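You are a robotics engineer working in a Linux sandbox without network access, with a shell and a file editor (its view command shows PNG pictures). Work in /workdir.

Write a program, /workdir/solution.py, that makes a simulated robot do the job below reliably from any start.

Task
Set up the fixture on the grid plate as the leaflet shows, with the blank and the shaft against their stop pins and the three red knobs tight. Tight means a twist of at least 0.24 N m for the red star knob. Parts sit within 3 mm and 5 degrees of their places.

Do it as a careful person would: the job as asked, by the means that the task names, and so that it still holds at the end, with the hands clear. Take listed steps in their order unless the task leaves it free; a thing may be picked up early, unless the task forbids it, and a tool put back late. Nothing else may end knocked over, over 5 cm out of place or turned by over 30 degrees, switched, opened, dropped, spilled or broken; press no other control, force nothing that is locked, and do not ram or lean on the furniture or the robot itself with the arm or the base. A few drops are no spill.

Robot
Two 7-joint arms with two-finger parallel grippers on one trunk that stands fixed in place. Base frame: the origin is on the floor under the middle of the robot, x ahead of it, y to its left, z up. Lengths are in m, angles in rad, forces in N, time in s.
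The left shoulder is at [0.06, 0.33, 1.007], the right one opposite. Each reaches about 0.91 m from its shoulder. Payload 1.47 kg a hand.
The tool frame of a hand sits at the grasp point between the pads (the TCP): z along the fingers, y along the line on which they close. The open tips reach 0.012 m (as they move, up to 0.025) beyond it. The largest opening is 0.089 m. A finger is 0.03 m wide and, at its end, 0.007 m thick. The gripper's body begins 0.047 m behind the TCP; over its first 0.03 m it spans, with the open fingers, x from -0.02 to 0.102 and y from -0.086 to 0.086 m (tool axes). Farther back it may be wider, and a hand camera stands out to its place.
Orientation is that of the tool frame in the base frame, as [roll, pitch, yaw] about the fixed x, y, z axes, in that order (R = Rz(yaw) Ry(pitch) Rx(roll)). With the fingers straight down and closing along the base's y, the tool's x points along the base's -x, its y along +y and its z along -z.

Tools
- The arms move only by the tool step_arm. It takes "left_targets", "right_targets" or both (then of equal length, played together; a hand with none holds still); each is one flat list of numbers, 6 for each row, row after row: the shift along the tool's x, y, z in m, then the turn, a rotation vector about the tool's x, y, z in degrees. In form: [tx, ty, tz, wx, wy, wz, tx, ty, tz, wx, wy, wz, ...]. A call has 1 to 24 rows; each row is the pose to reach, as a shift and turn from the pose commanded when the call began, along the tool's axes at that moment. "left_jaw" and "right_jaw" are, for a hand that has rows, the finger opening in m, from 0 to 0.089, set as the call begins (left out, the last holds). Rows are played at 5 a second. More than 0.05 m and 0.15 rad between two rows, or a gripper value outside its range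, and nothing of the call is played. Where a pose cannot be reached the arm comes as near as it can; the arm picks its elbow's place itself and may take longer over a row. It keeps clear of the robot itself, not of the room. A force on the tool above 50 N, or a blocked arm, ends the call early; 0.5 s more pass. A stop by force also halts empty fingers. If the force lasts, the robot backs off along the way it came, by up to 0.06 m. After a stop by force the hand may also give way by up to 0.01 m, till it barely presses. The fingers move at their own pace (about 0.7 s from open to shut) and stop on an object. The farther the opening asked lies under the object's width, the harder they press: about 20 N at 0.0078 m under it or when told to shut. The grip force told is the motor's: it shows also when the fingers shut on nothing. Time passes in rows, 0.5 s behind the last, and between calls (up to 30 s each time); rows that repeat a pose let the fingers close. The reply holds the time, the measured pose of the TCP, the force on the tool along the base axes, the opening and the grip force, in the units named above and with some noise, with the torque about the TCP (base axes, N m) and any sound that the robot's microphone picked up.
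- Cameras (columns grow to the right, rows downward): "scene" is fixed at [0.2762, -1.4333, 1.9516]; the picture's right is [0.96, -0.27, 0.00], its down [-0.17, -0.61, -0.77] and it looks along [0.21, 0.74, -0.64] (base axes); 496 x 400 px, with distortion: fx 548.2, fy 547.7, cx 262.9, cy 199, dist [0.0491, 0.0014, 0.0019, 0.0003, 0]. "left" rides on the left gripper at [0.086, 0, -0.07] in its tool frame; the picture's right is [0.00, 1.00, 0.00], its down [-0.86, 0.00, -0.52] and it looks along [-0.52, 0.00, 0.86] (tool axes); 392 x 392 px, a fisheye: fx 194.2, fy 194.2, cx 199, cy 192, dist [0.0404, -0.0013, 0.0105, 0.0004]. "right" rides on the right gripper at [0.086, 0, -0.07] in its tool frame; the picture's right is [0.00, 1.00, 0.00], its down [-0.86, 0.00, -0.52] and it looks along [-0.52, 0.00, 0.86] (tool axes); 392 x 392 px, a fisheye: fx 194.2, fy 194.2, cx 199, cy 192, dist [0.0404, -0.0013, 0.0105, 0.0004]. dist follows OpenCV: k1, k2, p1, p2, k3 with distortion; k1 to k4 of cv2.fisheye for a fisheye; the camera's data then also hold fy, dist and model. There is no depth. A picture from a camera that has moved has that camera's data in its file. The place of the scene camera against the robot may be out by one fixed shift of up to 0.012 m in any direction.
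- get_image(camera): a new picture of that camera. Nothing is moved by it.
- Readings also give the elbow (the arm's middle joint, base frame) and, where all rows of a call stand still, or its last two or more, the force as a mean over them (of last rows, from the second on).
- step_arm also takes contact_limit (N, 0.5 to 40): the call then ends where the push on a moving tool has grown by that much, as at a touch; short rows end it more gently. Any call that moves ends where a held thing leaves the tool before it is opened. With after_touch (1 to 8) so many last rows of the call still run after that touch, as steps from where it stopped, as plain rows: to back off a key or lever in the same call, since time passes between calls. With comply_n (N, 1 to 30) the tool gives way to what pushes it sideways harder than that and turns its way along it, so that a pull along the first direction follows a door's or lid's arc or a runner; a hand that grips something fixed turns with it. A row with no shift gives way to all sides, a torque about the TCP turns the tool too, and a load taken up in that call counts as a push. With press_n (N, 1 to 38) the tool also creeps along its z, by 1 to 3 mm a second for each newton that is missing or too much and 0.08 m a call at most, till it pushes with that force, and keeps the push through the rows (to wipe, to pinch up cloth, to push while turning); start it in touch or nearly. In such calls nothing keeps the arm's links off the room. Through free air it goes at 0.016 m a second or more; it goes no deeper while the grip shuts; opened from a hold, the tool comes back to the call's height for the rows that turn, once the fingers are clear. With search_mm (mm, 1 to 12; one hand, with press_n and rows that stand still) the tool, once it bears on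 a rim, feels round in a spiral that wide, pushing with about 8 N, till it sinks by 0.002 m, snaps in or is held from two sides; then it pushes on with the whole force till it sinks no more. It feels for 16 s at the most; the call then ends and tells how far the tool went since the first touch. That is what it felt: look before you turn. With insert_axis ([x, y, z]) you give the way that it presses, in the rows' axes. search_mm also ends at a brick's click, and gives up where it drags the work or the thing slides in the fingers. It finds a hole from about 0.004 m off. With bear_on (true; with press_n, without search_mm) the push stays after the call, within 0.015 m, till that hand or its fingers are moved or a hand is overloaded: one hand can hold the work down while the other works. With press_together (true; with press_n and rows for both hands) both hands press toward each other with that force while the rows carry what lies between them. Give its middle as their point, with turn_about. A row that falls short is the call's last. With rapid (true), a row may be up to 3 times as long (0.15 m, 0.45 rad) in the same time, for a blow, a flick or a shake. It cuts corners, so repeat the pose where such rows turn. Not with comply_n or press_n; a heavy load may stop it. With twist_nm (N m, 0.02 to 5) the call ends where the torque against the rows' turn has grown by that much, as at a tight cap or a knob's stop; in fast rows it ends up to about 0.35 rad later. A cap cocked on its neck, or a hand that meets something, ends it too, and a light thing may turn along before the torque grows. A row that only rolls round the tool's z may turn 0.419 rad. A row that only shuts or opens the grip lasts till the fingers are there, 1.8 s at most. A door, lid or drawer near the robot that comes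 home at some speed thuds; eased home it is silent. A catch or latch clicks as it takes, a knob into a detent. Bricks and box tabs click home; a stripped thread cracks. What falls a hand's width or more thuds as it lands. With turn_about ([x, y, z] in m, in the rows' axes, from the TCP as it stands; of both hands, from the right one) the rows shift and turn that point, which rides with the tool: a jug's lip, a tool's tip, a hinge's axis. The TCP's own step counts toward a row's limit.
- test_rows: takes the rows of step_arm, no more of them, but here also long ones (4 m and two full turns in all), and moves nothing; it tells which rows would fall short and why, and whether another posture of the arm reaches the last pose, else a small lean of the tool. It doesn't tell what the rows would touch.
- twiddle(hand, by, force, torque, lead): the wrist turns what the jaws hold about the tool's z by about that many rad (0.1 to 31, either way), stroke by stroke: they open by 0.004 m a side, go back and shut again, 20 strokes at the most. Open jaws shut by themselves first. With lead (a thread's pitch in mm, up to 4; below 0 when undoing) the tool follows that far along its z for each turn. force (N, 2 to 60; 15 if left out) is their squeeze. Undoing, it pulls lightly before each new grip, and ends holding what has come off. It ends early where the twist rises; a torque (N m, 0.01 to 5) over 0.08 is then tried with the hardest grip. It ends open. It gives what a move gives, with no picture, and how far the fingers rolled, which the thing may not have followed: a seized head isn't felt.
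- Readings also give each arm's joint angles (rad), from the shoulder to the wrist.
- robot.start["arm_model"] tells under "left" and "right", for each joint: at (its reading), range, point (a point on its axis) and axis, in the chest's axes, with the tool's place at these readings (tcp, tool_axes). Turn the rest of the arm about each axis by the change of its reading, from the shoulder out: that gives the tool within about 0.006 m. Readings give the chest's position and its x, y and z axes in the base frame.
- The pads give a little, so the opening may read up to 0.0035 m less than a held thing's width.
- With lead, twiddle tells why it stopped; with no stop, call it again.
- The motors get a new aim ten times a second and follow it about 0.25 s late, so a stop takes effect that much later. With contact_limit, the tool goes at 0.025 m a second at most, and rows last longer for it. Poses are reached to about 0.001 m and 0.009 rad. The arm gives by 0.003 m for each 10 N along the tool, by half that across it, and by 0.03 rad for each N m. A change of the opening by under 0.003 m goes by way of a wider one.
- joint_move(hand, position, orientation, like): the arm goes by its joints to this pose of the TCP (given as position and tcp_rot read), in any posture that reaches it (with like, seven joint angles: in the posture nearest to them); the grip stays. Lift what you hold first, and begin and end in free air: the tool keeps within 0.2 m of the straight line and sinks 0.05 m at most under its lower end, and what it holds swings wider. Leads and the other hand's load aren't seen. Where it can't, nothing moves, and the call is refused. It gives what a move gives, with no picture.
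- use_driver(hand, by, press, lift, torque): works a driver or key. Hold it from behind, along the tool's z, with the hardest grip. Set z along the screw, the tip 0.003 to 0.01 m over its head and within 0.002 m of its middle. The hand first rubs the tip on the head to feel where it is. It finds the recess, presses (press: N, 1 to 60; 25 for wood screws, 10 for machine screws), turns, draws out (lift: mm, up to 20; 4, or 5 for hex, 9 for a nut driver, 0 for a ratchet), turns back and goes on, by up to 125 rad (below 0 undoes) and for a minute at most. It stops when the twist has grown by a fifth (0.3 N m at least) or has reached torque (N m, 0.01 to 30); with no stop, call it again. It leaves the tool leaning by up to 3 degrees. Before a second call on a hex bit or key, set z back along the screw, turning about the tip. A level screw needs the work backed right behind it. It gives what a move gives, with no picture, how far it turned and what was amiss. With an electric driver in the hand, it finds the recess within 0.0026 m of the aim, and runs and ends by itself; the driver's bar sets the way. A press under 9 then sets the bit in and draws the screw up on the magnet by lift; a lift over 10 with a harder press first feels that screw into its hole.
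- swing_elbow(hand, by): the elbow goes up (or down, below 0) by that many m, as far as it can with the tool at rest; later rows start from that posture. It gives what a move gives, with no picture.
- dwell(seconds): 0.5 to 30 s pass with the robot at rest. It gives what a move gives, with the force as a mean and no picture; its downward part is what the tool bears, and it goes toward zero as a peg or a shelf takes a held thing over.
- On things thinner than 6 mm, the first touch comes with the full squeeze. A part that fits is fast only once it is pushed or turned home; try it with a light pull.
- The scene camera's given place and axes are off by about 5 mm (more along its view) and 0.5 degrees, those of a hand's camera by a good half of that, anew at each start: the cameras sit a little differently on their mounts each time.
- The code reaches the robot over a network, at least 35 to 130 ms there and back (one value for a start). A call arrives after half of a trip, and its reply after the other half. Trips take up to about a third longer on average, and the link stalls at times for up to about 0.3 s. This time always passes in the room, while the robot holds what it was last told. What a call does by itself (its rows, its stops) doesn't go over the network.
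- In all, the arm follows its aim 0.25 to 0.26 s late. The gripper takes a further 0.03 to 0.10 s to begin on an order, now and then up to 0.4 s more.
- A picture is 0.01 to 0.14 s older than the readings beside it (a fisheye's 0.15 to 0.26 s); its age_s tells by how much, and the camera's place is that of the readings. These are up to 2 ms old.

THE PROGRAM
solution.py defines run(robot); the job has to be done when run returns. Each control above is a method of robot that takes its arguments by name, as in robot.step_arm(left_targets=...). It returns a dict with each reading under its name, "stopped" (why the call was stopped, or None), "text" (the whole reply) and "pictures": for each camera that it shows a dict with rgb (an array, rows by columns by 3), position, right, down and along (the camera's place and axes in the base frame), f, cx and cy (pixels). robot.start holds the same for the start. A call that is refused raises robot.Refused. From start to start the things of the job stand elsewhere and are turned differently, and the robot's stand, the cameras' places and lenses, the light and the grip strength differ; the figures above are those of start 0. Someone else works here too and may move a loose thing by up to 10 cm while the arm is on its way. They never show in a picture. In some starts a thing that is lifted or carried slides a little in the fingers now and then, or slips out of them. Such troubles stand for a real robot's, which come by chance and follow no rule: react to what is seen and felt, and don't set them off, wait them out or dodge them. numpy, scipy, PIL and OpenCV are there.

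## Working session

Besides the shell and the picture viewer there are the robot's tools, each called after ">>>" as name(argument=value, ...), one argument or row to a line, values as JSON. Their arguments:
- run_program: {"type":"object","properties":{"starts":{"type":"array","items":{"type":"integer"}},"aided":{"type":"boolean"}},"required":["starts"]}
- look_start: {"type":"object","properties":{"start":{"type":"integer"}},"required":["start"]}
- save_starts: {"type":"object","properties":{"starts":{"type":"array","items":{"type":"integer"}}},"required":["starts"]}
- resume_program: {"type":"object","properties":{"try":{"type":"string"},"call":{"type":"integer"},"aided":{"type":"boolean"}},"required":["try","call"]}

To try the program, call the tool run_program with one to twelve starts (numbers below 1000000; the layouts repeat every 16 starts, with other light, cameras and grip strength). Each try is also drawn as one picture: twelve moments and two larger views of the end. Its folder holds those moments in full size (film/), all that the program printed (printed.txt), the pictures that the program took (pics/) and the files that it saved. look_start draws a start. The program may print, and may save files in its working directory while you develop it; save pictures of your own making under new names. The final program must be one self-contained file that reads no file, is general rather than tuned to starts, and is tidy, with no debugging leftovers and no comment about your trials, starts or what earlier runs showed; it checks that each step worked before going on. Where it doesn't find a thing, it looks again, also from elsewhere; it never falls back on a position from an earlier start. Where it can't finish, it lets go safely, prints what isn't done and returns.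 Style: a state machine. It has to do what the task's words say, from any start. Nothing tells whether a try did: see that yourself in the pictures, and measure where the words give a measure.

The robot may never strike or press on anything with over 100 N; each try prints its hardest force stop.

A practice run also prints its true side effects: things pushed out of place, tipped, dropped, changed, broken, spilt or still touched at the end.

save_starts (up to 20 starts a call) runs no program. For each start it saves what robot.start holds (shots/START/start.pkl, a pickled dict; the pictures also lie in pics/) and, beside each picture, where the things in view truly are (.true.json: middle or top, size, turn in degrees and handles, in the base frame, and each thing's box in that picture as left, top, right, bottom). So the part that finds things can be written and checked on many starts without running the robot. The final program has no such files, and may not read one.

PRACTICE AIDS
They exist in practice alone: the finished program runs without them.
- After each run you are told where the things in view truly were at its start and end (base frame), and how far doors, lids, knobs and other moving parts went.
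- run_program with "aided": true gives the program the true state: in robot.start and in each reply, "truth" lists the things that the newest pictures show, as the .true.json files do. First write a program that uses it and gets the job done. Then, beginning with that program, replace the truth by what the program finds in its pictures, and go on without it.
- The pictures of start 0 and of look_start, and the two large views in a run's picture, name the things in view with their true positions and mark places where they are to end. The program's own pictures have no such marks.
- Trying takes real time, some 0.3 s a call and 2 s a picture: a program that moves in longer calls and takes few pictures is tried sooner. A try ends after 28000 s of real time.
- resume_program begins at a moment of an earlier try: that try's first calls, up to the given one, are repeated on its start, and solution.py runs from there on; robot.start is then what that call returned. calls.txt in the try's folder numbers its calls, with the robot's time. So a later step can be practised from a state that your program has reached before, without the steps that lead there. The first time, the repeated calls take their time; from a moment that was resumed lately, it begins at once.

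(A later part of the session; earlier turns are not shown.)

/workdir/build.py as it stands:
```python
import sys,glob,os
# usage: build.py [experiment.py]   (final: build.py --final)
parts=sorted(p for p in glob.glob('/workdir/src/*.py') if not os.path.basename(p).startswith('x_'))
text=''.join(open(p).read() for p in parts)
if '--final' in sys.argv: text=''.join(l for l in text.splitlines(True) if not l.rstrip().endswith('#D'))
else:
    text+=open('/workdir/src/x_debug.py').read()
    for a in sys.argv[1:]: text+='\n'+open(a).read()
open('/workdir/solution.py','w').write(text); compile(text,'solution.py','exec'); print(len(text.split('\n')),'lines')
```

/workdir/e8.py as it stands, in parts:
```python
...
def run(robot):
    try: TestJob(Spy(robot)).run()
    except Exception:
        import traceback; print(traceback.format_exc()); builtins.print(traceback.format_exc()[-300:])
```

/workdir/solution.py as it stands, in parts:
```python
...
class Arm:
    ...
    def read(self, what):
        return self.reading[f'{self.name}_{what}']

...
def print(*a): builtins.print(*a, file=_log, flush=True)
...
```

View /workdir/v/a.png

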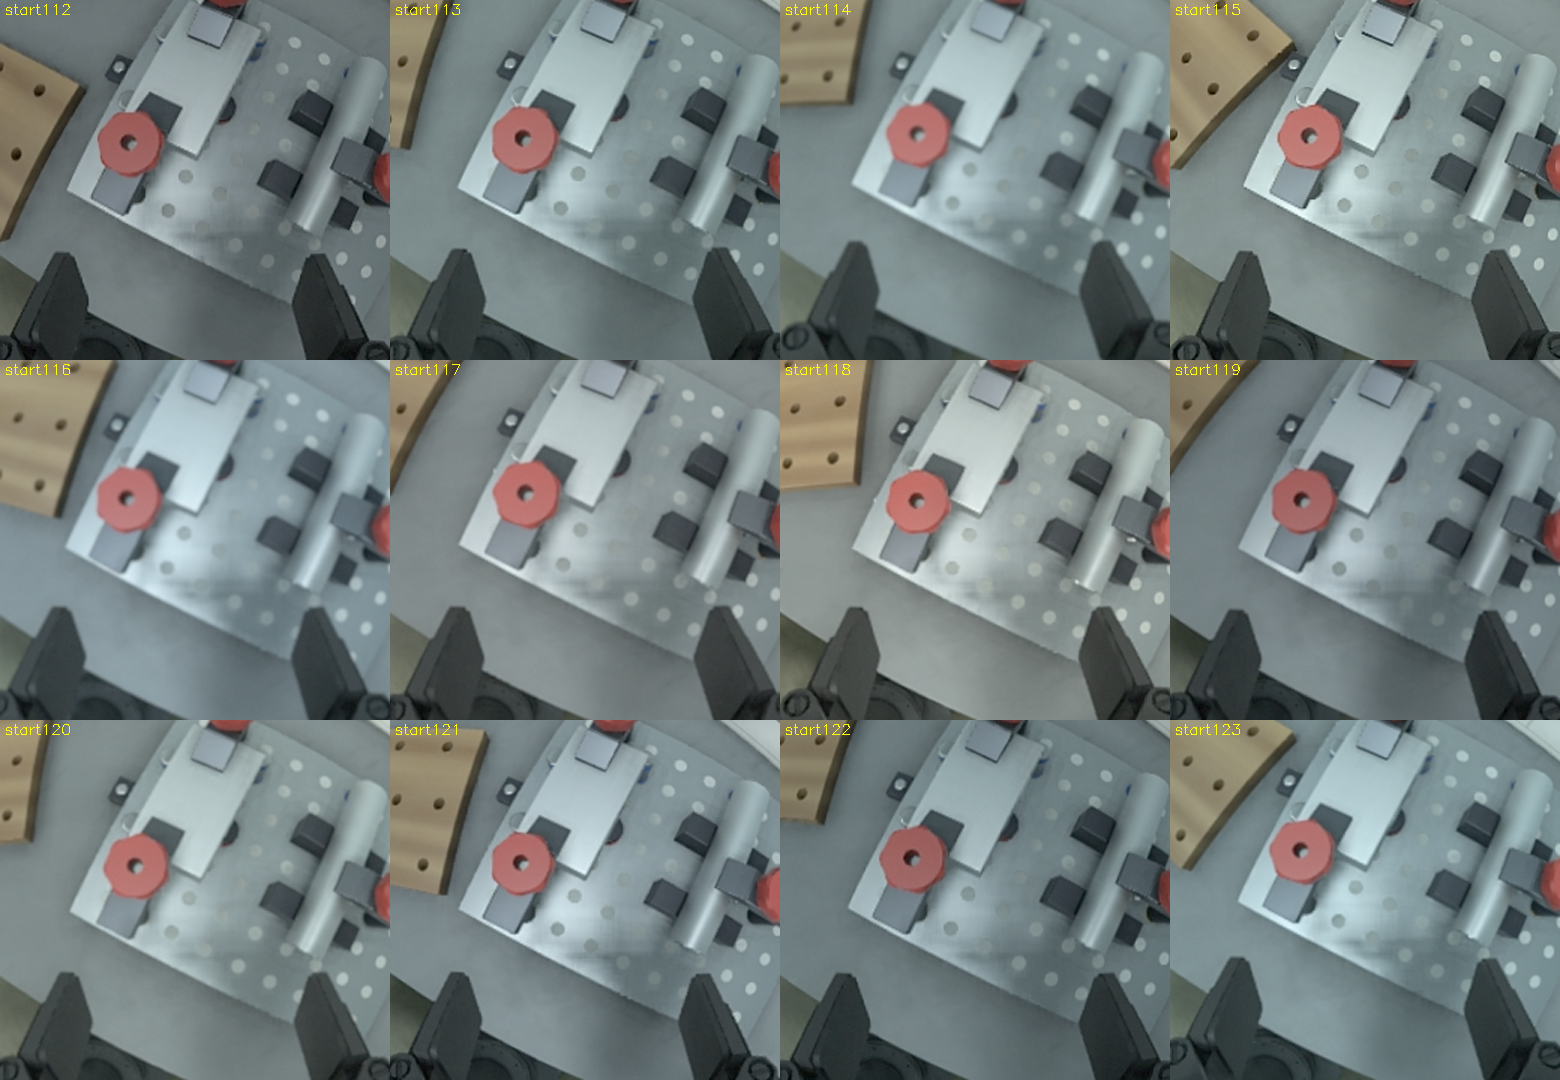

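```bash
cd /workdir && for s in 112 116; do echo "--- $s"; grep -B32 -A14 'does not go home' runs/025_start$s/log.txt | cut -c1-230 | sed 's/ q\[[^]]*\]//'; done
```

```text
--- 112
== accept the vee block at row 1, column -1
== choose the vee block at row 1, column -1
== plan the vee block at row -1, column -1
plan 0.4 insert left [-3. 35.  0.] [ 0. 35. -0.] 0.076 [0.6728 0.1645 0.7599] [ 0.6902 -0.1096  0.7619]
== approach the vee block at row -1, column -1
  #317 617.3 step r n15 [0.6103, -0.5309, 0.9876] [-10.1, 12.1, 0.3] F[0.1, 0.3, 0.4] T[0.02, 0.0, 0.04] o0.0804 g0.1   
  #318 618.2 join r n0 [0.6096, -0.5305, 0.9873] [-10.1, 12.1, 0.3] F[-0.5, 0.9, -1.0] T[0.05, -0.03, 0.01] o0.0804 g0.0   
  #319 621.6 step l n14 [0.6712, 0.1638, 0.8761] [-3.1, 34.9, 0.0] F[-0.5, 0.3, -0.4] T[0.0, 0.04, 0.02] o0.0888 g0.1 {'left_jaw': 0.089}  
  #320 623.4 step l n6 [0.6711, 0.1654, 0.8355] [-3.6, 34.9, -0.1] F[0.5, 0.3, -0.3] T[0.04, -0.01, -0.01] o0.0888 g0.0   
  #321 pic 43 left
refit [ 0.1405 -0.0088  0.    ] 0.0 0.89 0.93
== pick the vee block at row -1, column -1
  #322 624.6 step l n3 [0.6707, 0.1642, 0.8202] [-3.6, 34.9, -0.1] F[-0.1, 0.3, 0.0] T[-0.02, 0.03, -0.02] o0.0857 g0.1 {'left_jaw': 0.086}  
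  #323 627.0 step l n7 [0.6689, 0.1652, 0.7872] [-3.9, 35.3, 0.3] F[-0.2, 0.0, -0.2] T[-0.02, -0.03, -0.03] o0.0857 g0.0 {'contact_limit': 5}  
  #324 628.1 step l n3 [0.6704, 0.1652, 0.7861] [-3.9, 35.3, 0.3] F[-0.1, 0.2, -0.2] T[0.02, 0.0, -0.01] o0.0857 g0.0   
  #325 629.3 step l n3 [0.671, 0.1644, 0.7861] [-3.9, 35.3, 0.3] F[0.9, -0.3, -1.0] T[0.0, -0.02, 0.0] o0.0857 g0.0   
  #326 630.4 step l n3 [0.671, 0.1644, 0.7862] [-3.9, 35.3, 0.3] F[0.7, 0.4, -0.4] T[-0.01, 0.02, 0.0] o0.0857 g0.1   
  #327 631.6 step l n3 [0.671, 0.1643, 0.7862] [-3.9, 35.3, 0.3] F[0.4, -0.1, -0.1] T[0.02, -0.01, -0.03] o0.0857 g0.0   
  #328 632.8 step l n3 [0.6702, 0.1637, 0.7862] [-3.9, 35.3, 0.3] F[1.0, -0.1, 0.1] T[0.03, -0.02, 0.03] o0.0857 g0.0   
  #329 633.9 step l n3 [0.6696, 0.1647, 0.7852] [-3.9, 35.3, 0.3] F[-0.3, 0.9, 0.9] T[-0.01, 0.03, 0.03] o0.0857 g0.0   
  #330 635.1 step l n3 [0.6704, 0.1652, 0.7875] [-3.9, 35.3, 0.3] F[-0.2, 1.1, 0.0] T[0.0, -0.03, 0.0] o0.0857 g0.0   
  #331 636.7 step l n2 [0.6703, 0.165, 0.7875] [-3.9, 35.3, 0.3] F[-1.8, 0.2, 0.5] T[0.16, 0.01, 0.07] o0.076 g26.5 {'left_jaw': 0.0}  
width 0.076 [-0.1642  0.389   1.2779]
  #332 638.2 step l n4 [0.6715, 0.1653, 0.8069] [-3.9, 35.2, 0.3] F[0.2, 0.1, -3.2] T[-0.02, 0.0, 0.02] o0.076 g26.5   
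== carry the vee block at row -1, column -1
  #333 643.5 step l n22 [0.684, -0.0455, 0.8639] [-0.4, 35.2, -0.3] F[-0.2, -0.1, -3.5] T[0.02, 0.04, 0.01] o0.076 g26.6   
  #334 645.9 step l n9 [0.6877, -0.1104, 0.8542] [-0.1, 35.0, 0.1] F[-0.1, 0.8, -4.0] T[0.01, -0.01, 0.03] o0.076 g26.3   
== insert the vee block at row -1, column -1
  #335 649.2 step l n14 [0.6886, -0.1092, 0.8086] [0.6, 35.0, 0.0] F[-1.3, 0.4, -1.5] T[-0.06, 0.01, 0.02] o0.076 g26.8 {'contact_limit': 5} STOP 14: touch 
sink [ 0.7914  0.4141 19.0894]
  #336 653.5 step l n3 [0.6866, -0.1101, 0.7969] [0.2, 34.7, 0.0] F[-0.2, -0.2, -1.6] T[-0.11, 0.0, -0.07] o0.076 g27.4 {'press_n': 10, 'search_mm': 4, 'insert_axis': [-0.5737, 0.0003, 0.8191
searched [-1.2086 -0.4859  7.3894]
Trouble with the vee block at row -1, column -1: it does not go home.
== recover the vee block at row -1, column -1
  #337 655.8 step l n9 [0.6871, -0.1094, 0.8222] [0.1, 34.7, 0.2] F[-0.2, 0.5, -3.9] T[-0.03, 0.01, 0.0] o0.076 g26.5 {'contact_limit': 12}  
== carry the vee block at row -1, column -1
  #338 660.8 step l n20 [0.5571, -0.0799, 0.8236] [-14.8, 35.3, -0.1] F[-0.3, -0.4, -2.4] T[-0.03, 0.0, 0.01] o0.076 g27.2   
== set_down the vee block at row -1, column -1
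  #339 663.6 step l n12 [0.5576, -0.0797, 0.7868] [-15.3, 35.1, 0.0] F[-0.4, 0.0, -1.9] T[0.0, 0.01, -0.05] o0.076 g26.7 {'contact_limit': 5} STOP 11: touch 
down [-0.197  -0.3031  7.2894]
  #340 664.8 step l n2 [0.5576, -0.0798, 0.7868] [-15.3, 35.1, 0.0] F[0.2, 0.6, -0.1] T[-0.01, 0.01, 0.03] o0.0807 g0.0 {'left_jaw': 0.081}  
  #341 666.8 step l n7 [0.5571, -0.0805, 0.8368] [-15.3, 35.1, 0.0] F[0.1, 0.7, -0.3] T[0.0, 0.02, 0.0] o0.0807 g0.1   
== search the vee block at row -1, column -1
  #342 671.1 step l n19 [0.6119, 0.5314, 0.9868] [10.0, 12.0, -0.1] F[0.2, -0.1, 0.6] T[0.03, -0.01, -0.02] o0.0807 g0.1   
  #343 672.5 join l n0 [0.6104, 0.5294, 0.9871] [10.0, 12.0, 0.1] F[0.3, -0.8, -0.5] T[-0.01, 0.04, -0.03] o0.0807 g0.2   
  #344 675.8 step r n14 [0.552, -0.1733, 0.873] [26.7, 12.1, 0.0] F[-0.6, -0.4, 0.0] T[0.01, 0.02, 0.01] o0.0882 g0.0 {'right_jaw': 0.089}  
  #345 pic 44 right
--- 116
  #301 619.0 step r n4 [0.7497, -0.1096, 0.8379] [-1.2, 9.7, 0.1] F[0.2, -0.1, 1.1] T[0.03, 0.0, 0.01] o0.081 g0.0   
== check_peg the vee block at row 1, column -1
  #302 pic 37 right
placed [ 0.7691 -0.1597  0.    ] 0.58
== accept the vee block at row 1, column -1
== choose the vee block at row 1, column -1
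== plan the vee block at row -1, column -1
plan 0.42 insert left [10. 35. -0.] [-0. 35. -0.] 0.076 [0.7529 0.1741 0.7599] [ 0.6895 -0.1094  0.7619]
== approach the vee block at row -1, column -1
  #303 622.9 step r n15 [0.6118, -0.5302, 0.9876] [-10.2, 12.1, 0.1] F[-0.2, -0.1, -0.3] T[-0.01, -0.01, 0.01] o0.081 g0.1   
  #304 623.9 join r n0 [0.6103, -0.53, 0.9867] [-10.2, 12.1, 0.1] F[0.2, -0.6, -0.1] T[0.02, -0.03, 0.01] o0.081 g0.0   
  #305 627.4 step l n14 [0.7521, 0.1742, 0.8728] [9.8, 35.0, -0.1] F[0.4, 0.6, -0.8] T[-0.01, 0.0, 0.03] o0.0882 g0.1 {'left_jaw': 0.089}  
  #306 629.2 step l n6 [0.7499, 0.1734, 0.8383] [9.8, 35.0, -0.1] F[-0.6, -0.1, -0.3] T[0.02, 0.0, 0.02] o0.0882 g0.0   
  #307 pic 38 left
refit [-0.8471  0.3389  0.    ] 0.6 0.83 0.9
== pick the vee block at row -1, column -1
  #308 630.5 step l n3 [0.75, 0.174, 0.8212] [9.3, 35.0, -0.2] F[0.1, 0.6, -0.4] T[0.0, 0.02, 0.01] o0.0858 g0.0 {'left_jaw': 0.086}  
  #309 633.0 step l n7 [0.7505, 0.1738, 0.7853] [9.5, 35.0, 0.4] F[0.6, -0.6, -0.9] T[-0.02, 0.04, 0.0] o0.0858 g0.0 {'contact_limit': 5}  
  #310 634.2 step l n3 [0.7504, 0.1735, 0.7864] [9.5, 35.0, 0.4] F[0.1, 0.2, 0.2] T[0.0, -0.01, 0.02] o0.0858 g0.0   
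  #311 635.4 step l n3 [0.7504, 0.1734, 0.7865] [9.5, 35.0, 0.4] F[-0.3, -0.1, -0.5] T[0.03, -0.03, 0.01] o0.0858 g0.1   
  #312 636.6 step l n3 [0.7504, 0.1734, 0.7864] [9.5, 35.0, 0.4] F[1.0, 0.1, 0.3] T[-0.02, 0.01, 0.01] o0.0858 g0.0   
  #313 638.4 step l n2 [0.7504, 0.1735, 0.7865] [9.5, 35.0, 0.4] F[-1.1, 0.1, 1.0] T[0.08, 0.1, 0.09] o0.076 g28.4 {'left_jaw': 0.0}  
width 0.076 [-0.2292 -0.2254  0.2635]
  #314 639.8 step l n4 [0.7517, 0.1725, 0.8084] [9.6, 35.1, 0.3] F[1.1, -0.3, 0.3] T[0.02, 0.03, 0.02] o0.0772 g0.4   
== carry the vee block at row -1, column -1
  #315 645.0 step l n22 [0.7007, -0.0455, 0.8338] [2.2, 34.8, 0.1] F[-0.4, -0.6, -2.8] T[-0.02, 0.0, -0.03] o0.0768 g28.0   
  #316 647.4 step l n9 [0.6866, -0.1093, 0.8565] [-0.1, 34.9, 0.2] F[-0.6, 0.3, -2.9] T[-0.02, 0.03, -0.01] o0.0768 g28.1   
== insert the vee block at row -1, column -1
  #317 650.3 step l n14 [0.687, -0.11, 0.8134] [0.2, 35.0, -0.4] F[-1.1, -0.1, -2.9] T[-0.02, 0.02, 0.01] o0.0763 g28.0 {'contact_limit': 5} STOP 11: touch 
sink [ 0.1227 -0.6307 24.899 ]
  #318 655.4 step l n3 [0.6886, -0.1093, 0.7995] [0.1, 34.7, -2.0] F[-0.6, -0.6, -0.4] T[0.09, -0.02, 0.02] o0.0763 g28.4 {'press_n': 10, 'search_mm': 4, 'insert_axis': [-0.5737, -0.0062, 0.8
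searched [ 1.7227  0.0693 10.999 ]
Trouble with the vee block at row -1, column -1: it does not go home.
== recover the vee block at row -1, column -1
  #319 657.8 step l n9 [0.6886, -0.1092, 0.8242] [0.1, 34.7, -2.0] F[0.1, 0.0, -3.2] T[0.03, 0.02, -0.01] o0.0758 g27.8 {'contact_limit': 12}  
== carry the vee block at row -1, column -1
  #320 662.8 step l n20 [0.5563, -0.0807, 0.8219] [-14.7, 35.2, -0.1] F[-0.1, -0.6, -3.6] T[0.01, 0.02, -0.01] o0.0758 g27.9   
== set_down the vee block at row -1, column -1
  #321 665.2 step l n11 [0.5578, -0.0779, 0.79] [-14.7, 35.2, -0.2] F[-0.5, 1.5, -2.2] T[-0.03, 0.04, -0.02] o0.0758 g27.7 {'contact_limit': 5} STOP 9: touch 
down [ 0.8316  0.7879 11.499 ]
  #322 666.5 step l n2 [0.558, -0.0781, 0.7905] [-14.8, 34.6, -0.1] F[0.2, -0.3, 0.3] T[0.01, 0.02, 0.03] o0.081 g0.1 {'left_jaw': 0.081}  
  #323 668.5 step l n7 [0.5575, -0.0778, 0.8409] [-14.9, 34.6, -0.1] F[-0.1, 0.4, -0.7] T[-0.03, 0.03, -0.02] o0.081 g0.1   
== search the vee block at row -1, column -1
  #324 672.9 step l n19 [0.6111, 0.5303, 0.9879] [9.8, 12.3, -0.2] F[0.0, -0.8, -0.7] T[0.04, 0.03, 0.02] o0.081 g0.0   
  #325 674.2 join l n0 [0.6101, 0.5302, 0.9865] [9.8, 11.9, -0.2] F[-0.6, 0.1, 0.0] T[0.01, 0.01, 0.02] o0.081 g0.0   
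  #326 677.6 step r n14 [0.5496, -0.1747, 0.874] [26.5, 11.8, 0.3] F[0.2, 0.4, 0.1] T[0.02, 0.0, 0.04] o0.0888 g0.1 {'right_jaw': 0.089}  
  #327 pic 39 right
```

```bash
cd /workdir && for s in 117 119 122; do echo "--- $s"; grep -v '^  #' runs/025_start$s/log.txt | sed -n '/== plan the blank/,/== plan the strap/p' | grep -v '^== \(choose\|appro\|pick\|carry\|insert\|release\|recover\)' | sed 's/np.float64//g' | cut -c1-150; done; for s in 112 113 114 115 116 118 120 121 123; do grep -h 'offset blank' runs/025_start$s/log.txt | tr '\n' ' '; echo; done
```

```text
--- 117
== plan the blank at row 0, column 3
plan 0.37 lay_blank right [-12.  35.   0.] [ 0. 35.  0.] 0.056 [ 0.7947 -0.301   0.7397] [0.7216 0.0047 0.7737]
refit [ 0.7197 -0.523   0.    ] 0.3 1.0 1.0
width 0.056 [-0.3868  0.1043  1.2475]
== lay_blank the blank at row 0, column 3
blank [ 2.4919 -1.8501  3.5993]
blank [ 1.5919 -0.6501  3.7993]
== check the blank at row 0, column 3
sits 0.8
offset blank [-1.4112 -0.2255 -0.3608] 0.1 0.5
Trouble with the blank at row 0, column 3: it does not sit in its place.
== search the blank at row 0, column 3
maybe [0.7199 0.0045 0.7917] 0.87 [0.78 1.   0.  ]
close [((0.87), 0, 0), ((0.85), 0, 1), ((0.84), 0, 1), ((0.48), 1, 4), ((0.41), 1, 0), ((0.34), 0, 0)] [0.78 1.   0.  ]
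maybe [ 0.6455 -0.03    0.814 ] 0.39 [0.3  0.98 0.  ]
FOUND blank 0 [0.7199 0.0045 0.7917] 0 0 0.87
offset blank [-1.6969 -0.1929  0.    ] -0.1 0.0
== survey_bench the blank at row 0, column 3
found star knob [ 0.7243 -0.3758  0.7397] 0.0 0.9509434700012207
found star knob [ 0.5953 -0.4939  0.7397] 0.0 0.9473683834075928
found star knob [ 0.5504 -0.397   0.7397] 0.0 0.9357143640518188
found strap clamp [ 0.6607 -0.3041  0.7397] 94.04434238919305 0.9104286432266235
found strap clamp [ 0.5632 -0.2928  0.7397] 103.64927160615173 0.8567757606506348
found strap clamp [ 0.6142 -0.2907  0.7397] 91.27512642680105 0.856511652469635
== plan the blank at row 0, column 3
plan 0.4 lay_blank left [ 0. 35. -0.] [ 0. 35.  0.] 0.056 [0.7199 0.0045 0.7737] [0.7216 0.0047 0.7737]
refit [-0.7519 -0.7555  0.    ] 1.0 0.66 0.8
width 0.0556 [-0.1066 -0.2648  0.9475]
== lay_blank the blank at row 0, column 3
blank [ 1.1028 -2.4504  0.3168]
blank [ 2.5028 -2.4504  0.3168]
== check the blank at row 0, column 3
sits 0.92
offset blank [-0.3522 -2.4262 -1.0747] -0.4 0.4
Trouble with the blank at row 0, column 3: it does not sit in its place.
== search the blank at row 0, column 3
maybe [0.7208 0.0027 0.7917] 0.94 [0.89 1.   0.  ]
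close [((0.93), 0, 0), ((0.9), 0, 1), ((0.9), 0, 1), ((0.55), 0, 0), ((0.51), 1, 6), ((0.45), 1, 0)] [0.89 1.   0.  ]
maybe [0.5902 0.0598 0.8115] 0.42 [0.33 1.   0.  ]
FOUND blank 0 [0.7208 0.0027 0.7917] 0 0 0.93
offset blank [-0.8404 -1.9499  0.    ] -0.3 0.0
== plan the blank at row 0, column 3
plan 0.4 lay_blank left [-0. 35.  0.] [ 0. 35.  0.] 0.056 [0.7208 0.0027 0.7737] [0.7216 0.0047 0.7737]
refit [-0.234  -0.5214  0.    ] 0.7 0.66 0.79
width 0.0559 [-0.0667  0.0736  0.0475]
== lay_blank the blank at row 0, column 3
blank [ 1.6281  1.0494 -0.0903]
blank [ 1.5281  0.9494 -0.0903]
== check the blank at row 0, column 3
sits 0.91
offset blank [ 1.8721  0.9489 -1.3159] 0.2 0.6
== accept the blank at row 0, column 3
== check_loose_parts the blank at row 0, column 3
sits 0.8
offset shaft [ 0.627  -0.2264 -0.5272] -0.0 0.1
sits 0.86
offset blank [ 2.202   1.1535 -0.874 ] -0.1 0.3
== plan the strap clamp at row 2, column 3
--- 119
== plan the blank at row 0, column 3
plan 0.36 lay_blank right [ 6. 35.  0.] [ 0. 35.  0.] 0.056 [ 0.8658 -0.3386  0.7399] [0.7215 0.0036 0.7739]
refit [ 0.309  -0.5181  0.    ] 0.0 1.0 1.0
width 0.0558 [ 0.1899  0.4496 -0.4233]
== lay_blank the blank at row 0, column 3
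blank [0.6481 0.2941 3.6086]
blank [-0.0519  0.6941  5.0086]
== check the blank at row 0, column 3
sits 0.91
offset blank [-1.5915 -0.1403 -0.969 ] -0.1 0.6
Trouble with the blank at row 0, column 3: it does not sit in its place.
== search the blank at row 0, column 3
maybe [0.7194 0.0035 0.7919] 0.93 [0.89 1.   0.  ]
close [((0.93), 0, 0), ((0.89), 0, 1), ((0.89), 0, 1), ((0.89), 0, 1), ((0.69), 0, 1), ((0.54), 1, 4)] [0.89 1.   0.  ]
maybe [ 0.6433 -0.0337  0.8119] 0.41 [0.27 0.99 0.  ]
FOUND blank 0 [0.7194 0.0035 0.7919] 0 0 0.93
offset blank [-2.1304 -0.1313  0.    ] -0.0 0.0
== survey_bench the blank at row 0, column 3
found star knob [ 0.6977 -0.3357  0.7399] 0.0 0.9809057712554932
found star knob [ 0.6257 -0.4266  0.7399] 0.0 0.9728589057922363
found star knob [ 0.5624 -0.4125  0.7399] 0.0 0.8885714411735535
found strap clamp [ 0.7724 -0.3132  0.7399] 73.53980195350131 0.9194850325584412
found strap clamp [ 0.6264 -0.3311  0.7399] 69.70959000907436 0.8704556226730347
found strap clamp [ 0.5503 -0.2814  0.7399] 77.90410424940859 0.8498241305351257
== plan the blank at row 0, column 3
plan 0.4 lay_blank left [-0. 35.  0.] [ 0. 35.  0.] 0.056 [0.7194 0.0035 0.7739] [0.7215 0.0036 0.7739]
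refit [0.1042 0.1749 0.    ] 0.7 0.75 0.85
width 0.0557 [-0.0457  0.5216  0.5767]
== lay_blank the blank at row 0, column 3
blank [2.1247 0.9941 0.1797]
blank [2.2247 1.0941 0.0797]
== check the blank at row 0, column 3
sits 0.91
offset blank [ 1.9077  0.4063 -1.1132] 0.1 0.6
== accept the blank at row 0, column 3
== check_loose_parts the blank at row 0, column 3
sits 0.81
offset shaft [-0.2782 -0.0707  0.2101] 0.0 0.2
sits 0.89
offset blank [ 1.4188  0.3092 -0.8066] -0.1 0.6
== plan the strap clamp at row 2, column 3
--- 122
== plan the blank at row 0, column 3
plan 0.69 lay_blank right [17. 35.  0.] [-0. 35. -0.] 0.056 [ 0.8761 -0.3163  0.7397] [0.7227 0.0041 0.7737]
refit [ 0.195  -0.3951  0.    ] 0.2 1.0 1.0
width 0.0557 [-0.2733 -0.3852 -0.5874]
== lay_blank the blank at row 0, column 3
blank [ 0.4165 -0.1293  0.9985]
blank [-1.2835 -0.7293 -0.0015]
== check the blank at row 0, column 3
sits 0.91
offset blank [-0.2635 -0.9029 -1.4323] -0.3 0.5
Trouble with the blank at row 0, column 3: it does not sit in its place.
== search the blank at row 0, column 3
maybe [0.722  0.0032 0.7917] 0.89 [0.82 1.   0.  ]
close [((0.89), 0, 0), ((0.86), 0, 1), ((0.86), 0, 1), ((0.54), 1, 4), ((0.43), 0, 1), ((0.39), 0, 0)] [0.81 1.   0.  ]
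maybe [ 0.6478 -0.0302  0.8141] 0.43 [0.34 0.99 0.  ]
FOUND blank 0 [0.722  0.0032 0.7917] 0 0 0.89
offset blank [-0.6434 -0.9033  0.    ] -0.3 0.0
== survey_bench the blank at row 0, column 3
found star knob [ 0.5821 -0.483   0.7397] 0.0 0.96429443359375
found star knob [ 0.7742 -0.3128  0.7397] 0.0 0.9514563083648682
found star knob [ 0.5903 -0.4212  0.7397] 0.0 0.9435060024261475
found strap clamp [ 0.652  -0.3305  0.7397] 92.74748599271052 0.9098443984985352
found strap clamp [ 0.5848 -0.291   0.7397] 88.11826987626752 0.9087446928024292
found strap clamp [ 0.7068 -0.3336  0.7397] 86.13606280101249 0.9010984301567078
== plan the blank at row 0, column 3
plan 0.4 lay_blank left [-0. 35.  0.] [-0. 35. -0.] 0.056 [0.722  0.0032 0.7737] [0.7227 0.0041 0.7737]
refit [-0.3995 -0.1712  0.    ] 0.1 0.76 0.86
width 0.0562 [-0.4065 -0.3542  0.2126]
== lay_blank the blank at row 0, column 3
blank [1.0798 0.9708 0.1879]
blank [1.0798 0.8708 0.0879]
== check the blank at row 0, column 3
sits 0.88
offset blank [ 1.3806  1.0059 -0.9394] -0.1 0.8
== accept the blank at row 0, column 3
== check_loose_parts the blank at row 0, column 3
sits 0.88
offset shaft [ 0.6662 -0.0662 -0.5051] 0.1 0.2
sits 0.84
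offset blank [ 1.4068  0.5298 -0.821 ] -0.5 0.4
== plan the strap clamp at row 2, column 3
offset blank [ 1.6804  1.0062 -0.7664] -0.2 0.4 offset blank [ 1.8284  1.0154 -0.7892] -0.2 0.5 offset blank [ 1.6788  0.7742 -0.9354] -0.2 0.3 offset blank [ 1.2282  0.889  -0.1577] -0.3 0.1 offset blank [ 1.2935  1.0169 -1.384 ] 0.7 0.3 
offset blank [ 1.1503  0.9009 -0.6529] 0.2 0.1 offset blank [ 1.0915  0.9356 -0.6566] 0.2 0.1 offset blank [ 1.0462  0.6231 -1.2388] 1.0 0.3 
offset blank [ 1.4123  0.347  -0.569 ] -0.4 0.8 offset blank [ 1.3042  0.4461 -0.858 ] -0.3 0.8 offset blank [ 1.2225  0.449  -0.4127] -0.3 0.7 offset blank [ 1.4949  0.4492 -1.1237] -0.3 0.8 
offset blank [ 0.8975 -0.3873 -1.0208] -0.2 0.6 offset blank [ 0.8387 -0.2525 -1.1967] -0.1 0.6 offset blank [ 0.4108 -0.5633 -1.5438] -0.2 0.6 
offset blank [ 1.6743  1.1758 -1.1087] -0.2 0.5 offset blank [ 1.4255  1.1922 -0.6632] -0.1 0.4 offset blank [ 1.3663  1.0521 -0.4801] -0.2 0.2 offset blank [ 1.1775  0.7822 -1.3293] 1.6 0.6 
offset blank [ 0.9227  0.1696 -0.8412] 0.1 0.6 offset blank [ 0.714   0.1991 -0.8799] 0.3 0.5 offset blank [ 0.8813  0.9401 -0.801 ] 0.4 0.2 
offset blank [ 1.2422  0.5345 -0.7535] -0.0 0.5 offset blank [ 1.1698  0.4331 -0.6815] 0.0 0.4 offset blank [ 1.0604  0.5625 -0.6589] -0.1 0.4 offset blank [ 1.2813  0.7395 -0.9801] 0.1 0.3 
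offset blank [ 1.3902  0.6782 -1.3937] -0.4 0.3 offset blank [ 1.3968  0.3931 -1.4768] -0.3 0.3 offset blank [ 1.3726  0.7356 -1.1467] -0.6 0.1 offset blank [ 1.3865  0.6707 -1.501 ] 0.3 0.1 
offset blank [ 1.6015 -0.0478 -0.9134] -1.0 0.5 offset blank [ 1.2188 -0.2104 -0.733 ] -0.9 0.3 offset blank [ 1.1677  0.2215 -1.3783] -0.5 1.0 
```

```bash
cd /workdir && cat src/b_view.py src/c_plate.py; cat t28.py; awk 'length>120 && !/#D$/ {print FILENAME": "FNR": "length}' src/[a-g]*.py
```

```text
# ---------------------------------------------------------------- pictures

def tip_depth(opening):
    """How far the fingertips stand beyond the TCP: they swing on links as they close."""
    sine = (0.03547 - (0.089 - opening) / 2) / 0.055
    return 0.055 * np.sqrt(1 - sine ** 2) - 0.030


def box_corners(low, high):
    return np.array([[x, y, z] for x in (low[0], high[0]) for y in (low[1], high[1])
                     for z in (low[2], high[2])])


def sample(image, uv):
    """Bilinear samples of an image at pixel positions of any shape."""
    shape = uv.shape[:-1]
    uv = uv.reshape(-1, 2).astype(np.float32)
    count = len(uv)
    uv = np.pad(uv, ((0, -count % 512 or 512 * (count == 0)), (0, 0))).reshape(-1, 512, 2)
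    out = cv2.remap(image, uv[..., 0], uv[..., 1], cv2.INTER_LINEAR, borderMode=cv2.BORDER_REPLICATE)
    return out.reshape(-1, *image.shape[2:])[:count].reshape(*shape, *image.shape[2:])


def camera_pose(picture):
    axes = np.column_stack([picture['right'], picture['down'], picture['along']])
    return Pose(picture['position'], Rotation.from_matrix(axes).as_matrix())


class View:
    """A picture with its lens and place. For a hand camera it knows what the gripper hides."""

    def __init__(self, picture, tool=None, mount=None, opening=0.089):
        self.focal = np.array([picture['f'], picture.get('fy', picture['f'])])
        self.centre = np.array([picture['cx'], picture['cy']])
        self.dist = np.array(picture['dist'], float)
        self.fisheye = picture['model'] == 'fisheye'
        self.tool, self.opening = tool, opening
        self.camera = camera_pose(picture) if tool is None else tool * mount
        rgb = picture['rgb'].astype(np.float32)
        self.clear = self._clear_mask(rgb.shape[:2])
        self.rgb = self._balanced(rgb)
        self.soft = cv2.GaussianBlur(np.sqrt(self.rgb + 0.05), (0, 0), 0.6)

    def _clear_mask(self, shape):
        mask = np.zeros(shape, np.uint8)
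        mask[2:-2, 2:-2] = 1
        if self.tool is None:
            return mask
        v, u = np.indices(shape)
        mask[np.hypot(u - self.centre[0], v - self.centre[1]) > 1.10 * self.focal[0]] = 0
        mask[int(self.centre[1] + 0.60 * self.focal[1]):] = 0
        half, tip = self.opening / 2, tip_depth(self.opening)
        for side in (-1, 1):
            for low, high in (((-0.016, half - 0.0005, tip - 0.040), (0.016, half + 0.010, tip + 0.001)),
                              ((-0.018, half, -0.060), (0.018, half + 0.024, tip - 0.036)),
                              ((-0.018, half, -0.060), (0.018, 0.090, tip - 0.050))):
                corners = box_corners(low, high) * [1, side, 1]
                hull = cv2.convexHull(np.round(self.project(self.tool(corners))).astype(np.int32))
                cv2.fillConvexPoly(mask, hull, 0)
        return cv2.erode(mask, np.ones((3, 3), np.uint8))

    def _balanced(self, rgb):
        """The picture scaled so that its commonest colour, the grey of the bench, is (1, 1, 1)."""
        pixels = rgb[self.clear > 0][::3] + 2.0
        tint = np.log(pixels[:, [0, 2]] / pixels[:, [1]])
        counts, a, b = np.histogram2d(*tint.T, bins=60, range=[(-0.7, 0.5), (-0.5, 0.7)])
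        i, j = np.unravel_index(cv2.GaussianBlur(counts, (0, 0), 1.5).argmax(), counts.shape)
        grey = np.linalg.norm(tint - [a[i] + 0.01, b[j] + 0.01], axis=1) < 0.08
        return ((rgb + 2.0) / np.median(pixels[grey], axis=0)).astype(np.float32)

    def project(self, points, camera=None):
        camera = camera or self.camera
        x, y, z = np.moveaxis((np.asarray(points) - camera.p) @ camera.R, -1, 0)
        k = self.dist
        if self.fisheye:
            r = np.maximum(np.hypot(x, y), 1e-9)
            theta = np.arctan2(r, z)
            t2 = np.minimum(theta, 1.6) ** 2
            scale = theta * (1 + t2 * (k[0] + t2 * (k[1] + t2 * (k[2] + t2 * k[3])))) / r
        else:
            z = np.maximum(z, 1e-3)
            r2 = (x * x + y * y) / (z * z)
            scale = (1 + r2 * (k[0] + r2 * k[1])) / z
        return np.stack([x * scale, y * scale], -1) * self.focal + self.centre

    def sees(self, uv):
        pixel = np.clip(np.round(uv).astype(int), 0, np.array(self.clear.shape[::-1]) - 1)
        return self.clear[pixel[..., 1], pixel[..., 0]] > 0

    def from_above(self, x, y, z):
        """The picture laid onto the level z over the grid x, y; and where that is in view."""
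        grid = np.stack([*np.meshgrid(x, y, indexing='ij'), np.full((len(x), len(y)), z)], -1)
        uv = self.project(grid)
        return sample(self.rgb, uv), self.sees(uv)


def colourfulness(rgb, colour):
    """How strongly balanced pixels show a colour, from 0 to 1."""
    r, g, b = np.moveaxis(np.log(rgb + 0.12), -1, 0)
    tint = np.abs(r - g) + np.abs(g - b)
    if colour == 'red':
        strength = (r - np.maximum(g, b)) - np.maximum(g - b - 0.1, 0)
    elif colour == 'blue':
        strength = b - np.maximum(r, g)
    elif colour == 'yellow':
        strength = np.minimum(r, g) - b - np.maximum(r - g - 0.15, 0) - 0.1
    elif colour == 'black':
        strength = np.minimum(1.3 * (0.1 - g), 1.0 - 2 * tint)
    elif colour == 'steel':
        strength = np.minimum(1.0 - 2.5 * tint, 1.5 * (0.5 - g))
    else:
        strength = np.minimum(0.9 - 2.5 * tint, 0.6 + g)
    return np.clip(strength / 0.45, 0, 1)


def circle(centre, radius, count):
    """Points and tangents of a level circle."""
    angle = (np.arange(count) + 0.5) * 2 * np.pi / count
    radial = np.column_stack([np.cos(angle), np.sin(angle), 0 * angle])
    return np.asarray(centre) + radius * radial, np.cross(UP, radial)


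def find_edges(view, points, tangents, reach):
    """For points on a model's outline: the picture's edge within `reach` pixels across it.

    Returns the edge's pixel, the direction across it, and a weight (0 where there is none).
    """
    uv = view.project(points)
    along = unit(view.project(points + 2e-4 * tangents) - uv)
    across = along[:, ::-1] * [1, -1]
    steps = np.arange(-reach - 1.0, reach + 1.01, 0.5)
    spots = uv[:, None] + steps[:, None] * across[:, None]
    profile = sum(sample(view.soft, spots + s * along[:, None]) for s in (-0.8, 0, 0.8)) / 3
    slope = np.sqrt(np.mean((profile[:, 2:] - profile[:, :-2]) ** 2, -1))
    steps = steps[1:-1]
    peak = (slope[:, 1:-1] >= slope[:, :-2]) & (slope[:, 1:-1] > slope[:, 2:])
    merit = peak * np.sqrt(slope[:, 1:-1]) * np.exp(-0.5 * (steps[1:-1] / reach) ** 2)
    best, rows = merit.argmax(1) + 1, np.arange(len(uv))
    before, here, after = (slope[rows, best + k] for k in (-1, 0, 1))
    offset = steps[best] + 0.25 * np.clip((after - before) / np.maximum(2 * here - before - after, 1e-6), -1, 1)
    found = uv + offset[:, None] * across
    weight = np.clip((here - 0.012) / 0.03, 0, 1) * peak.any(1) * view.sees(uv) * view.sees(found)
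    return found, across, weight


# ---------------------------------------------------------------- the plate and the cameras

BENCH_GUESS = 0.74
PLATE_THICKNESS = 0.022
PLATE_HALF = np.array([0.114, 0.144])
PLUG_RADIUS, RING_RADIUS = 0.0055, 0.009


def spot_plate(view):
    """The plate's rough pose from the pattern of its coloured rings, or None."""
    cell, level = 0.002, BENCH_GUESS + PLATE_THICKNESS
    x, y = np.arange(0.35, 1.1, cell), np.arange(-0.6, 0.6, cell)
    rgb, seen = view.from_above(x, y, level)
    evidence = {}
    for colour in RINGS:
        paint = colourfulness(rgb, colour) * seen
        spots = cv2.GaussianBlur(paint, (0, 0), 2.5) - 1.5 * cv2.GaussianBlur(paint, (0, 0), 8)
        evidence[colour] = np.clip(spots, 0, 0.12) / 0.12
    best = (0.0, None)
    for yaw in np.arange(-30, 30.1, 2.0):
        score = 0
        for colour, holes in RINGS.items():
            for ij in holes:
                dx, dy, _ = yawed(yaw) @ hole(ij) / cell
                score = score + cv2.warpAffine(evidence[colour], np.float32([[1, 0, -dy], [0, 1, -dx]]), (len(y), len(x)))
        score = cv2.GaussianBlur(score, (0, 0), 1)
        i, j = np.unravel_index(score.argmax(), score.shape)
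        if score[i, j] > best[0]:
            best = (score[i, j], flat(x[i], y[j], level, yaw))
    return best[1] if best[0] > 4.0 else None


def plate_marks():
    """Outlines of the plate's rings and plugs, in its own frame."""
    rings = [circle(hole(ij), RING_RADIUS, 24) for holes in RINGS.values() for ij in holes]
    plugs = [circle(hole(ij), PLUG_RADIUS, 12) for ij in PLUGS]
    return (np.vstack(part) for part in zip(*rings, *plugs))


def calibrate(views, plate, mounts):
    """Fits the plate's pose and the hand cameras' mounts to pictures of the plate.

    views maps each hand to its pictures. Returns the plate, the mounts and the misfit in pixels.
    """
    points, tangents = plate_marks()
    hands = list(views)

    def unpack(x):
        fitted = {h: mounts[h] * Pose(x[4 + 6 * k:7 + 6 * k], turn(x[7 + 6 * k:10 + 6 * k])) for k, h in enumerate(hands)}
        return plate.turned(x[3] * UP).shifted(x[:3]), fitted

    x = np.zeros(4 + 6 * len(hands))
    spread = np.r_[0.02, 0.02, 0.02, 0.1, np.tile([0.003] * 3 + [0.006] * 3, len(hands))]
    for reach in (6, 4, 2.5, 1.5, 1.5):
        pose, fitted = unpack(x)
        matches = []
        for hand in hands:
            for view in views[hand]:
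                view.camera = view.tool * fitted[hand]
                found, across, weight = find_edges(view, pose(points), tangents @ pose.R.T, reach)
                keep = weight > 0.2
                matches.append((hand, view, points[keep], found[keep], across[keep], weight[keep]))

        def misfit(x):
            pose, fitted = unpack(x)
            return np.concatenate([w * np.sum((view.project(pose(p), view.tool * fitted[h]) - uv) * n, 1)
                                   for h, view, p, uv, n, w in matches] + [x / spread])

        result = least_squares(misfit, x, loss='cauchy', f_scale=reach / 3, x_scale=spread)
        x = result.x
    return (*unpack(x), np.median(np.abs(result.fun)))
from dev import *
import glob
for run in sys.argv[1:]:
    fs=sorted(glob.glob(f'runs/{run}/pics*.pkl'))[-2:]; P=[]
    for n in fs:
        f=open(n,'rb')
        while True:
            try: P.append(pickle.load(f))
            except EOFError: break
    seen={}
    for p in P[-20:]:
        for t in p['truth'] or []:
            if any(k in t['name'] for k in ('pin','blank','shaft','post')): seen[(t['name'].split()[-1],round(t['centre'][0],2),round(t['centre'][1],2))]=t
    print(run,' | '.join(f"{k[0]} {np.round((np.array(t['centre'][:2])-[0.72,-0.08])*1000).astype(int).tolist()} t{t.get('tilt',0)}" for k,t in sorted(seen.items())))
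src/c_plate.py: 27: 122
src/c_plate.py: 51: 122
src/d_parts.py: 185: 126
src/d_parts.py: 191: 121
src/f_plan.py: 40: 121
src/f_plan.py: 41: 121
src/f_plan.py: 154: 127
src/g_job.py: 283: 123
src/g_job.py: 310: 129
src/g_job.py: 355: 127
src/g_job.py: 577: 122
```

```bash
cd /workdir && ls v | head -50; ls runs | tr '\n' ' '; df -h /workdir | tail -1; python3 t28.py 2>&1 | tail -30
```

```text
a.png
b.png
c.png
tmp.txt
002_start5 003_start0 004_start0 005_start4 006_start4 007_start11 007_start13 007_start24 007_start42 007_start60 007_start7 008_start0 009_start0 010_start0 011_start0 012_start0 013_start0 014_start0 015_start0 016_start0 017_start0 018_start1 018_start2 018_start3 018_start4 019_start1 019_start10 019_start2 019_start5 019_start6 019_start7 019_start8 019_start9 020_start19 020_start27 020_start28 020_start30 021_start1 021_start10 021_start15 021_start5 021_start6 021_start7 021_start8 021_start9 022_start1 022_start10 022_start2 022_start3 022_start6 022_start9 023_start100 023_start101 023_start102 023_start103 023_start104 023_start105 023_start106 023_start107 023_start108 023_start109 023_start110 023_start111 024_start0 024_start1 024_start2 024_start3 024_start4 025_start112 025_start113 025_start114 025_start115 025_start116 025_start117 025_start118 025_start119 025_start120 025_start121 025_start122 025_start123 /dev/vda        252G  7.7G   74G  10% /
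```

```bash
cd /workdir && cat e8.py; python3 - <<'EOF'
import re,subprocess
subprocess.run(['python3','build.py','--final'])
t=open('solution.py').read()
names=set(re.findall(r'def (\w+)',t))|set(re.findall(r'^([A-Z_]+)(?:, [A-Z_]+)* =',t,re.M))|set(re.findall(r'\b([A-Z][A-Z_]{2,})\b',t))
print([n for n in names if len(re.findall(r'\b'+n+r'\b',t))<2])
EOF
python3 -m pyflakes solution.py 2>&1 | head; python3 -m pycodestyle --max-line-length=120 solution.py 2>&1 | head -5; python3 --version
```

```text
# dev: lets parts go on the way, to exercise the recoveries
TRIES_PER_STEP = 12
DROP_CHANCE = {PAD: .5, PIN: .45, POST: .5, VEE: .4, SHAFT: .6, BLANK: .5, STRAP: .5, KNOB: .5}
class TestJob(Job):
    askew = True
    def __init__(s, robot):
        super().__init__(robot); s.rng = np.random.default_rng(int(abs(robot.start['left_position'][0]) * 1e6) + SEED); s.dropped = set()
    def carry(s):
        m, rng = s.move, s.rng; arm = m.arm; kind = s.step.kind
        first = s.step not in s.dropped; s.dropped.add(s.step)
        if not first or rng.random() > DROP_CHANCE[kind]:
            if s.askew and s.step is s.steps[16] and s.arrival == s.slip_on: m.end = m.end * flat(0, 0, 0, 8)
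            return super().carry()
        tool = m.end * s.held.inv(); goal = tool.shifted((s.clear_level(tool) - tool.p[2]) * UP)
        rows = arm.path(s.route(arm, goal), 0.04); early = rng.random() < 0.5
        k = min(rng.integers(1, 5) if early else rng.integers(4, max(len(rows), 5)), len(rows) - 1, 20)
        arm.play(rows[:k]); c = (arm.pose * s.held).p
        arm.play(rows[k:k + 4] + rows[k:k + 4][-1:], jaw=min(0.089, m.grasp.width + 0.012)); arm.grip(0)
        print('DROP', kind.name, c); builtins.print('D', end='')
        raise Trouble('drop')
    def check(s):
        if s.askew and s.step is s.steps[16]: s.askew = False; s.straps_checked = True; s.move = None; return s.accept
        return super().check()
    def check_straps(s): s.straps_checked = True; return s.choose
    def give_up(s):
        builtins.print('GIVE UP', s.step); print('GIVE UP', s.step)
        if s.holds() or s.step.kind is KNOB or not s.calibrated: return super().give_up()
        s.stock = [t for t in s.stock if t is not s.stray]; s.stray = s.move = None
        return s.accept
SEED = 0
def run(robot):
    try: TestJob(Spy(robot)).run()
    except Exception:
        import traceback; print(traceback.format_exc()); builtins.print(traceback.format_exc()[-300:])
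1950 lines
['BORDER_CONSTANT', 'INTER_LINEAR', '__mul__', 'wait', 'BORDER_REPLICATE', '__call__', '__str__']
python3.13: No module named pyflakes
python3.13: No module named pycodestyle
Python 3.13.15
```

```bash
cd /workdir && for s in 112 114 121 122 123; do echo "--- $s"; grep -v '^  #' runs/025_start$s/log.txt | grep -A12 'slipped out\|do not hold' | grep -v '^== \(choose\|appro\|pick\|carry\|insert\|release\|recover\|search\)\|^offset\|^close' | sed 's/np.float64//g; s/Trouble with the/!!/' | cut -c1-150; done
```

```text
--- 112
!! vee block at row 1, column -1: it slipped out of the fingers.
maybe [ 0.6901 -0.1096  0.7759] 0.91 [0.86 0.98 0.  ]
maybe [ 0.6901 -0.1096  0.7761] 0.86 [0.86 0.98 0.  ]
FOUND vee block 0 [ 0.6901 -0.1096  0.7759] 0 0 0.91
== plan the vee block at row 1, column -1
plan 2.43 insert right [ 0.  8. -0.] [0. 8. 0.] 0.076 [ 0.6901 -0.1096  0.7619] [ 0.7502 -0.1094  0.7619]
refit [ 0.0389 -0.305   0.    ] -0.1 0.75 0.85
--- 114
!! vee block at row -1, column -1: it slipped out of the fingers.
maybe [0.7747 0.2194 0.7743] 0.9 [0.93 0.86 0.  ]
FOUND vee block 0 [0.7748 0.2193 0.7743] 22 0 0.92
== plan the vee block at row -1, column -1
plan 0.46 insert left [22. 35.  0.] [ 0. 35.  0.] 0.076 [0.7748 0.2193 0.7603] [ 0.6897 -0.1098  0.7623]
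refit [-0.2038 -0.5777  0.    ] -0.2 0.88 0.93
--- 121
!! star knob at row 2, column 3: it slipped out of the fingers.
maybe [ 0.5543 -0.4171  0.7549] 0.92 [0.87 1.   0.  ]
FOUND star knob 0 [ 0.5544 -0.4171  0.7549] 0 0 0.92
== plan the star knob at row 2, column 3
plan 1.73 screw_on right [-10.  40.   0.] [78. 40.  0.] 0.035 [ 0.5544 -0.4171  0.7399] [0.7796 0.01   0.8219]
refit [ 0.0947 -0.0628  0.    ] 0.0 0.87 0.92
--- 122
!! rest pad at row -1, column 3: it slipped out of the fingers.
maybe [0.5653 0.1506 0.7537] 0.83 [0.8 1.  0. ]
maybe [0.7462 0.0158 0.7797] 0.56 [0.42 0.8  0.  ]
FOUND rest pad 1 [0.5651 0.1504 0.7537] -38 34 0.92
== plan the rest pad at row -1, column 3
plan 0.58 set_down left [-37.  -9.  -2.] [-15.  25.   0.] 0.024 [0.5597 0.1541 0.7438] [ 0.5605 -0.0796  0.7397]
refit [-0.2763  0.0226  0.    ] -0.4 0.79 0.87
--
!! strap clamp at row 2, column 3: the fingers do not hold it.
maybe [ 0.654  -0.3266  0.7457] 0.85 [0.76 0.97 0.  ]
maybe [ 0.6731 -0.2318  0.7517] 0.6 [0.46 1.   0.  ]
FOUND strap clamp 0 [ 0.654  -0.3265  0.7457] 102 0 0.85
== plan the strap clamp at row 2, column 3
plan 1.99 slip_on right [-78.  35.   0.] [-0. 35. -0.] 0.024 [ 0.654  -0.3265  0.7397] [0.7807 0.01   0.8097]
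refit [-0.7886 -0.3464  0.    ] -1.1 0.51 0.71
--
!! strap clamp at row 2, column 3: it slipped out of the fingers.
maybe [ 0.6612 -0.3181  0.7457] 0.83 [0.72 0.98 0.  ]
maybe [ 0.774  -0.2333  0.7513] 0.51 [0.42 1.   0.  ]
FOUND strap clamp 0 [ 0.6613 -0.3182  0.7457] 117 0 0.84
== plan the strap clamp at row 2, column 3
plan 1.85 slip_on right [-63.  35.  -0.] [-0. 35. -0.] 0.024 [ 0.6613 -0.3182  0.7397] [0.7807 0.01   0.8097]
refit [-0.6087 -0.9642  0.    ] -0.8 0.47 0.68
--- 123
!! strap clamp at row -2, column 3: it slipped out of the fingers.
maybe [ 0.6492 -0.1907  0.7681] 0.87 [0.81 0.98 0.  ]
FOUND strap clamp 0 [ 0.6491 -0.1905  0.7681] 47 0 0.9
== plan the strap clamp at row -2, column 3
plan 0.2 slip_on right [47. 15.  0.] [-0. 15.  0.] 0.024 [ 0.6491 -0.1905  0.7621] [0.6601 0.0097 0.8101]
refit [0.7845 0.3495 0.    ] -0.1 0.8 0.88
```

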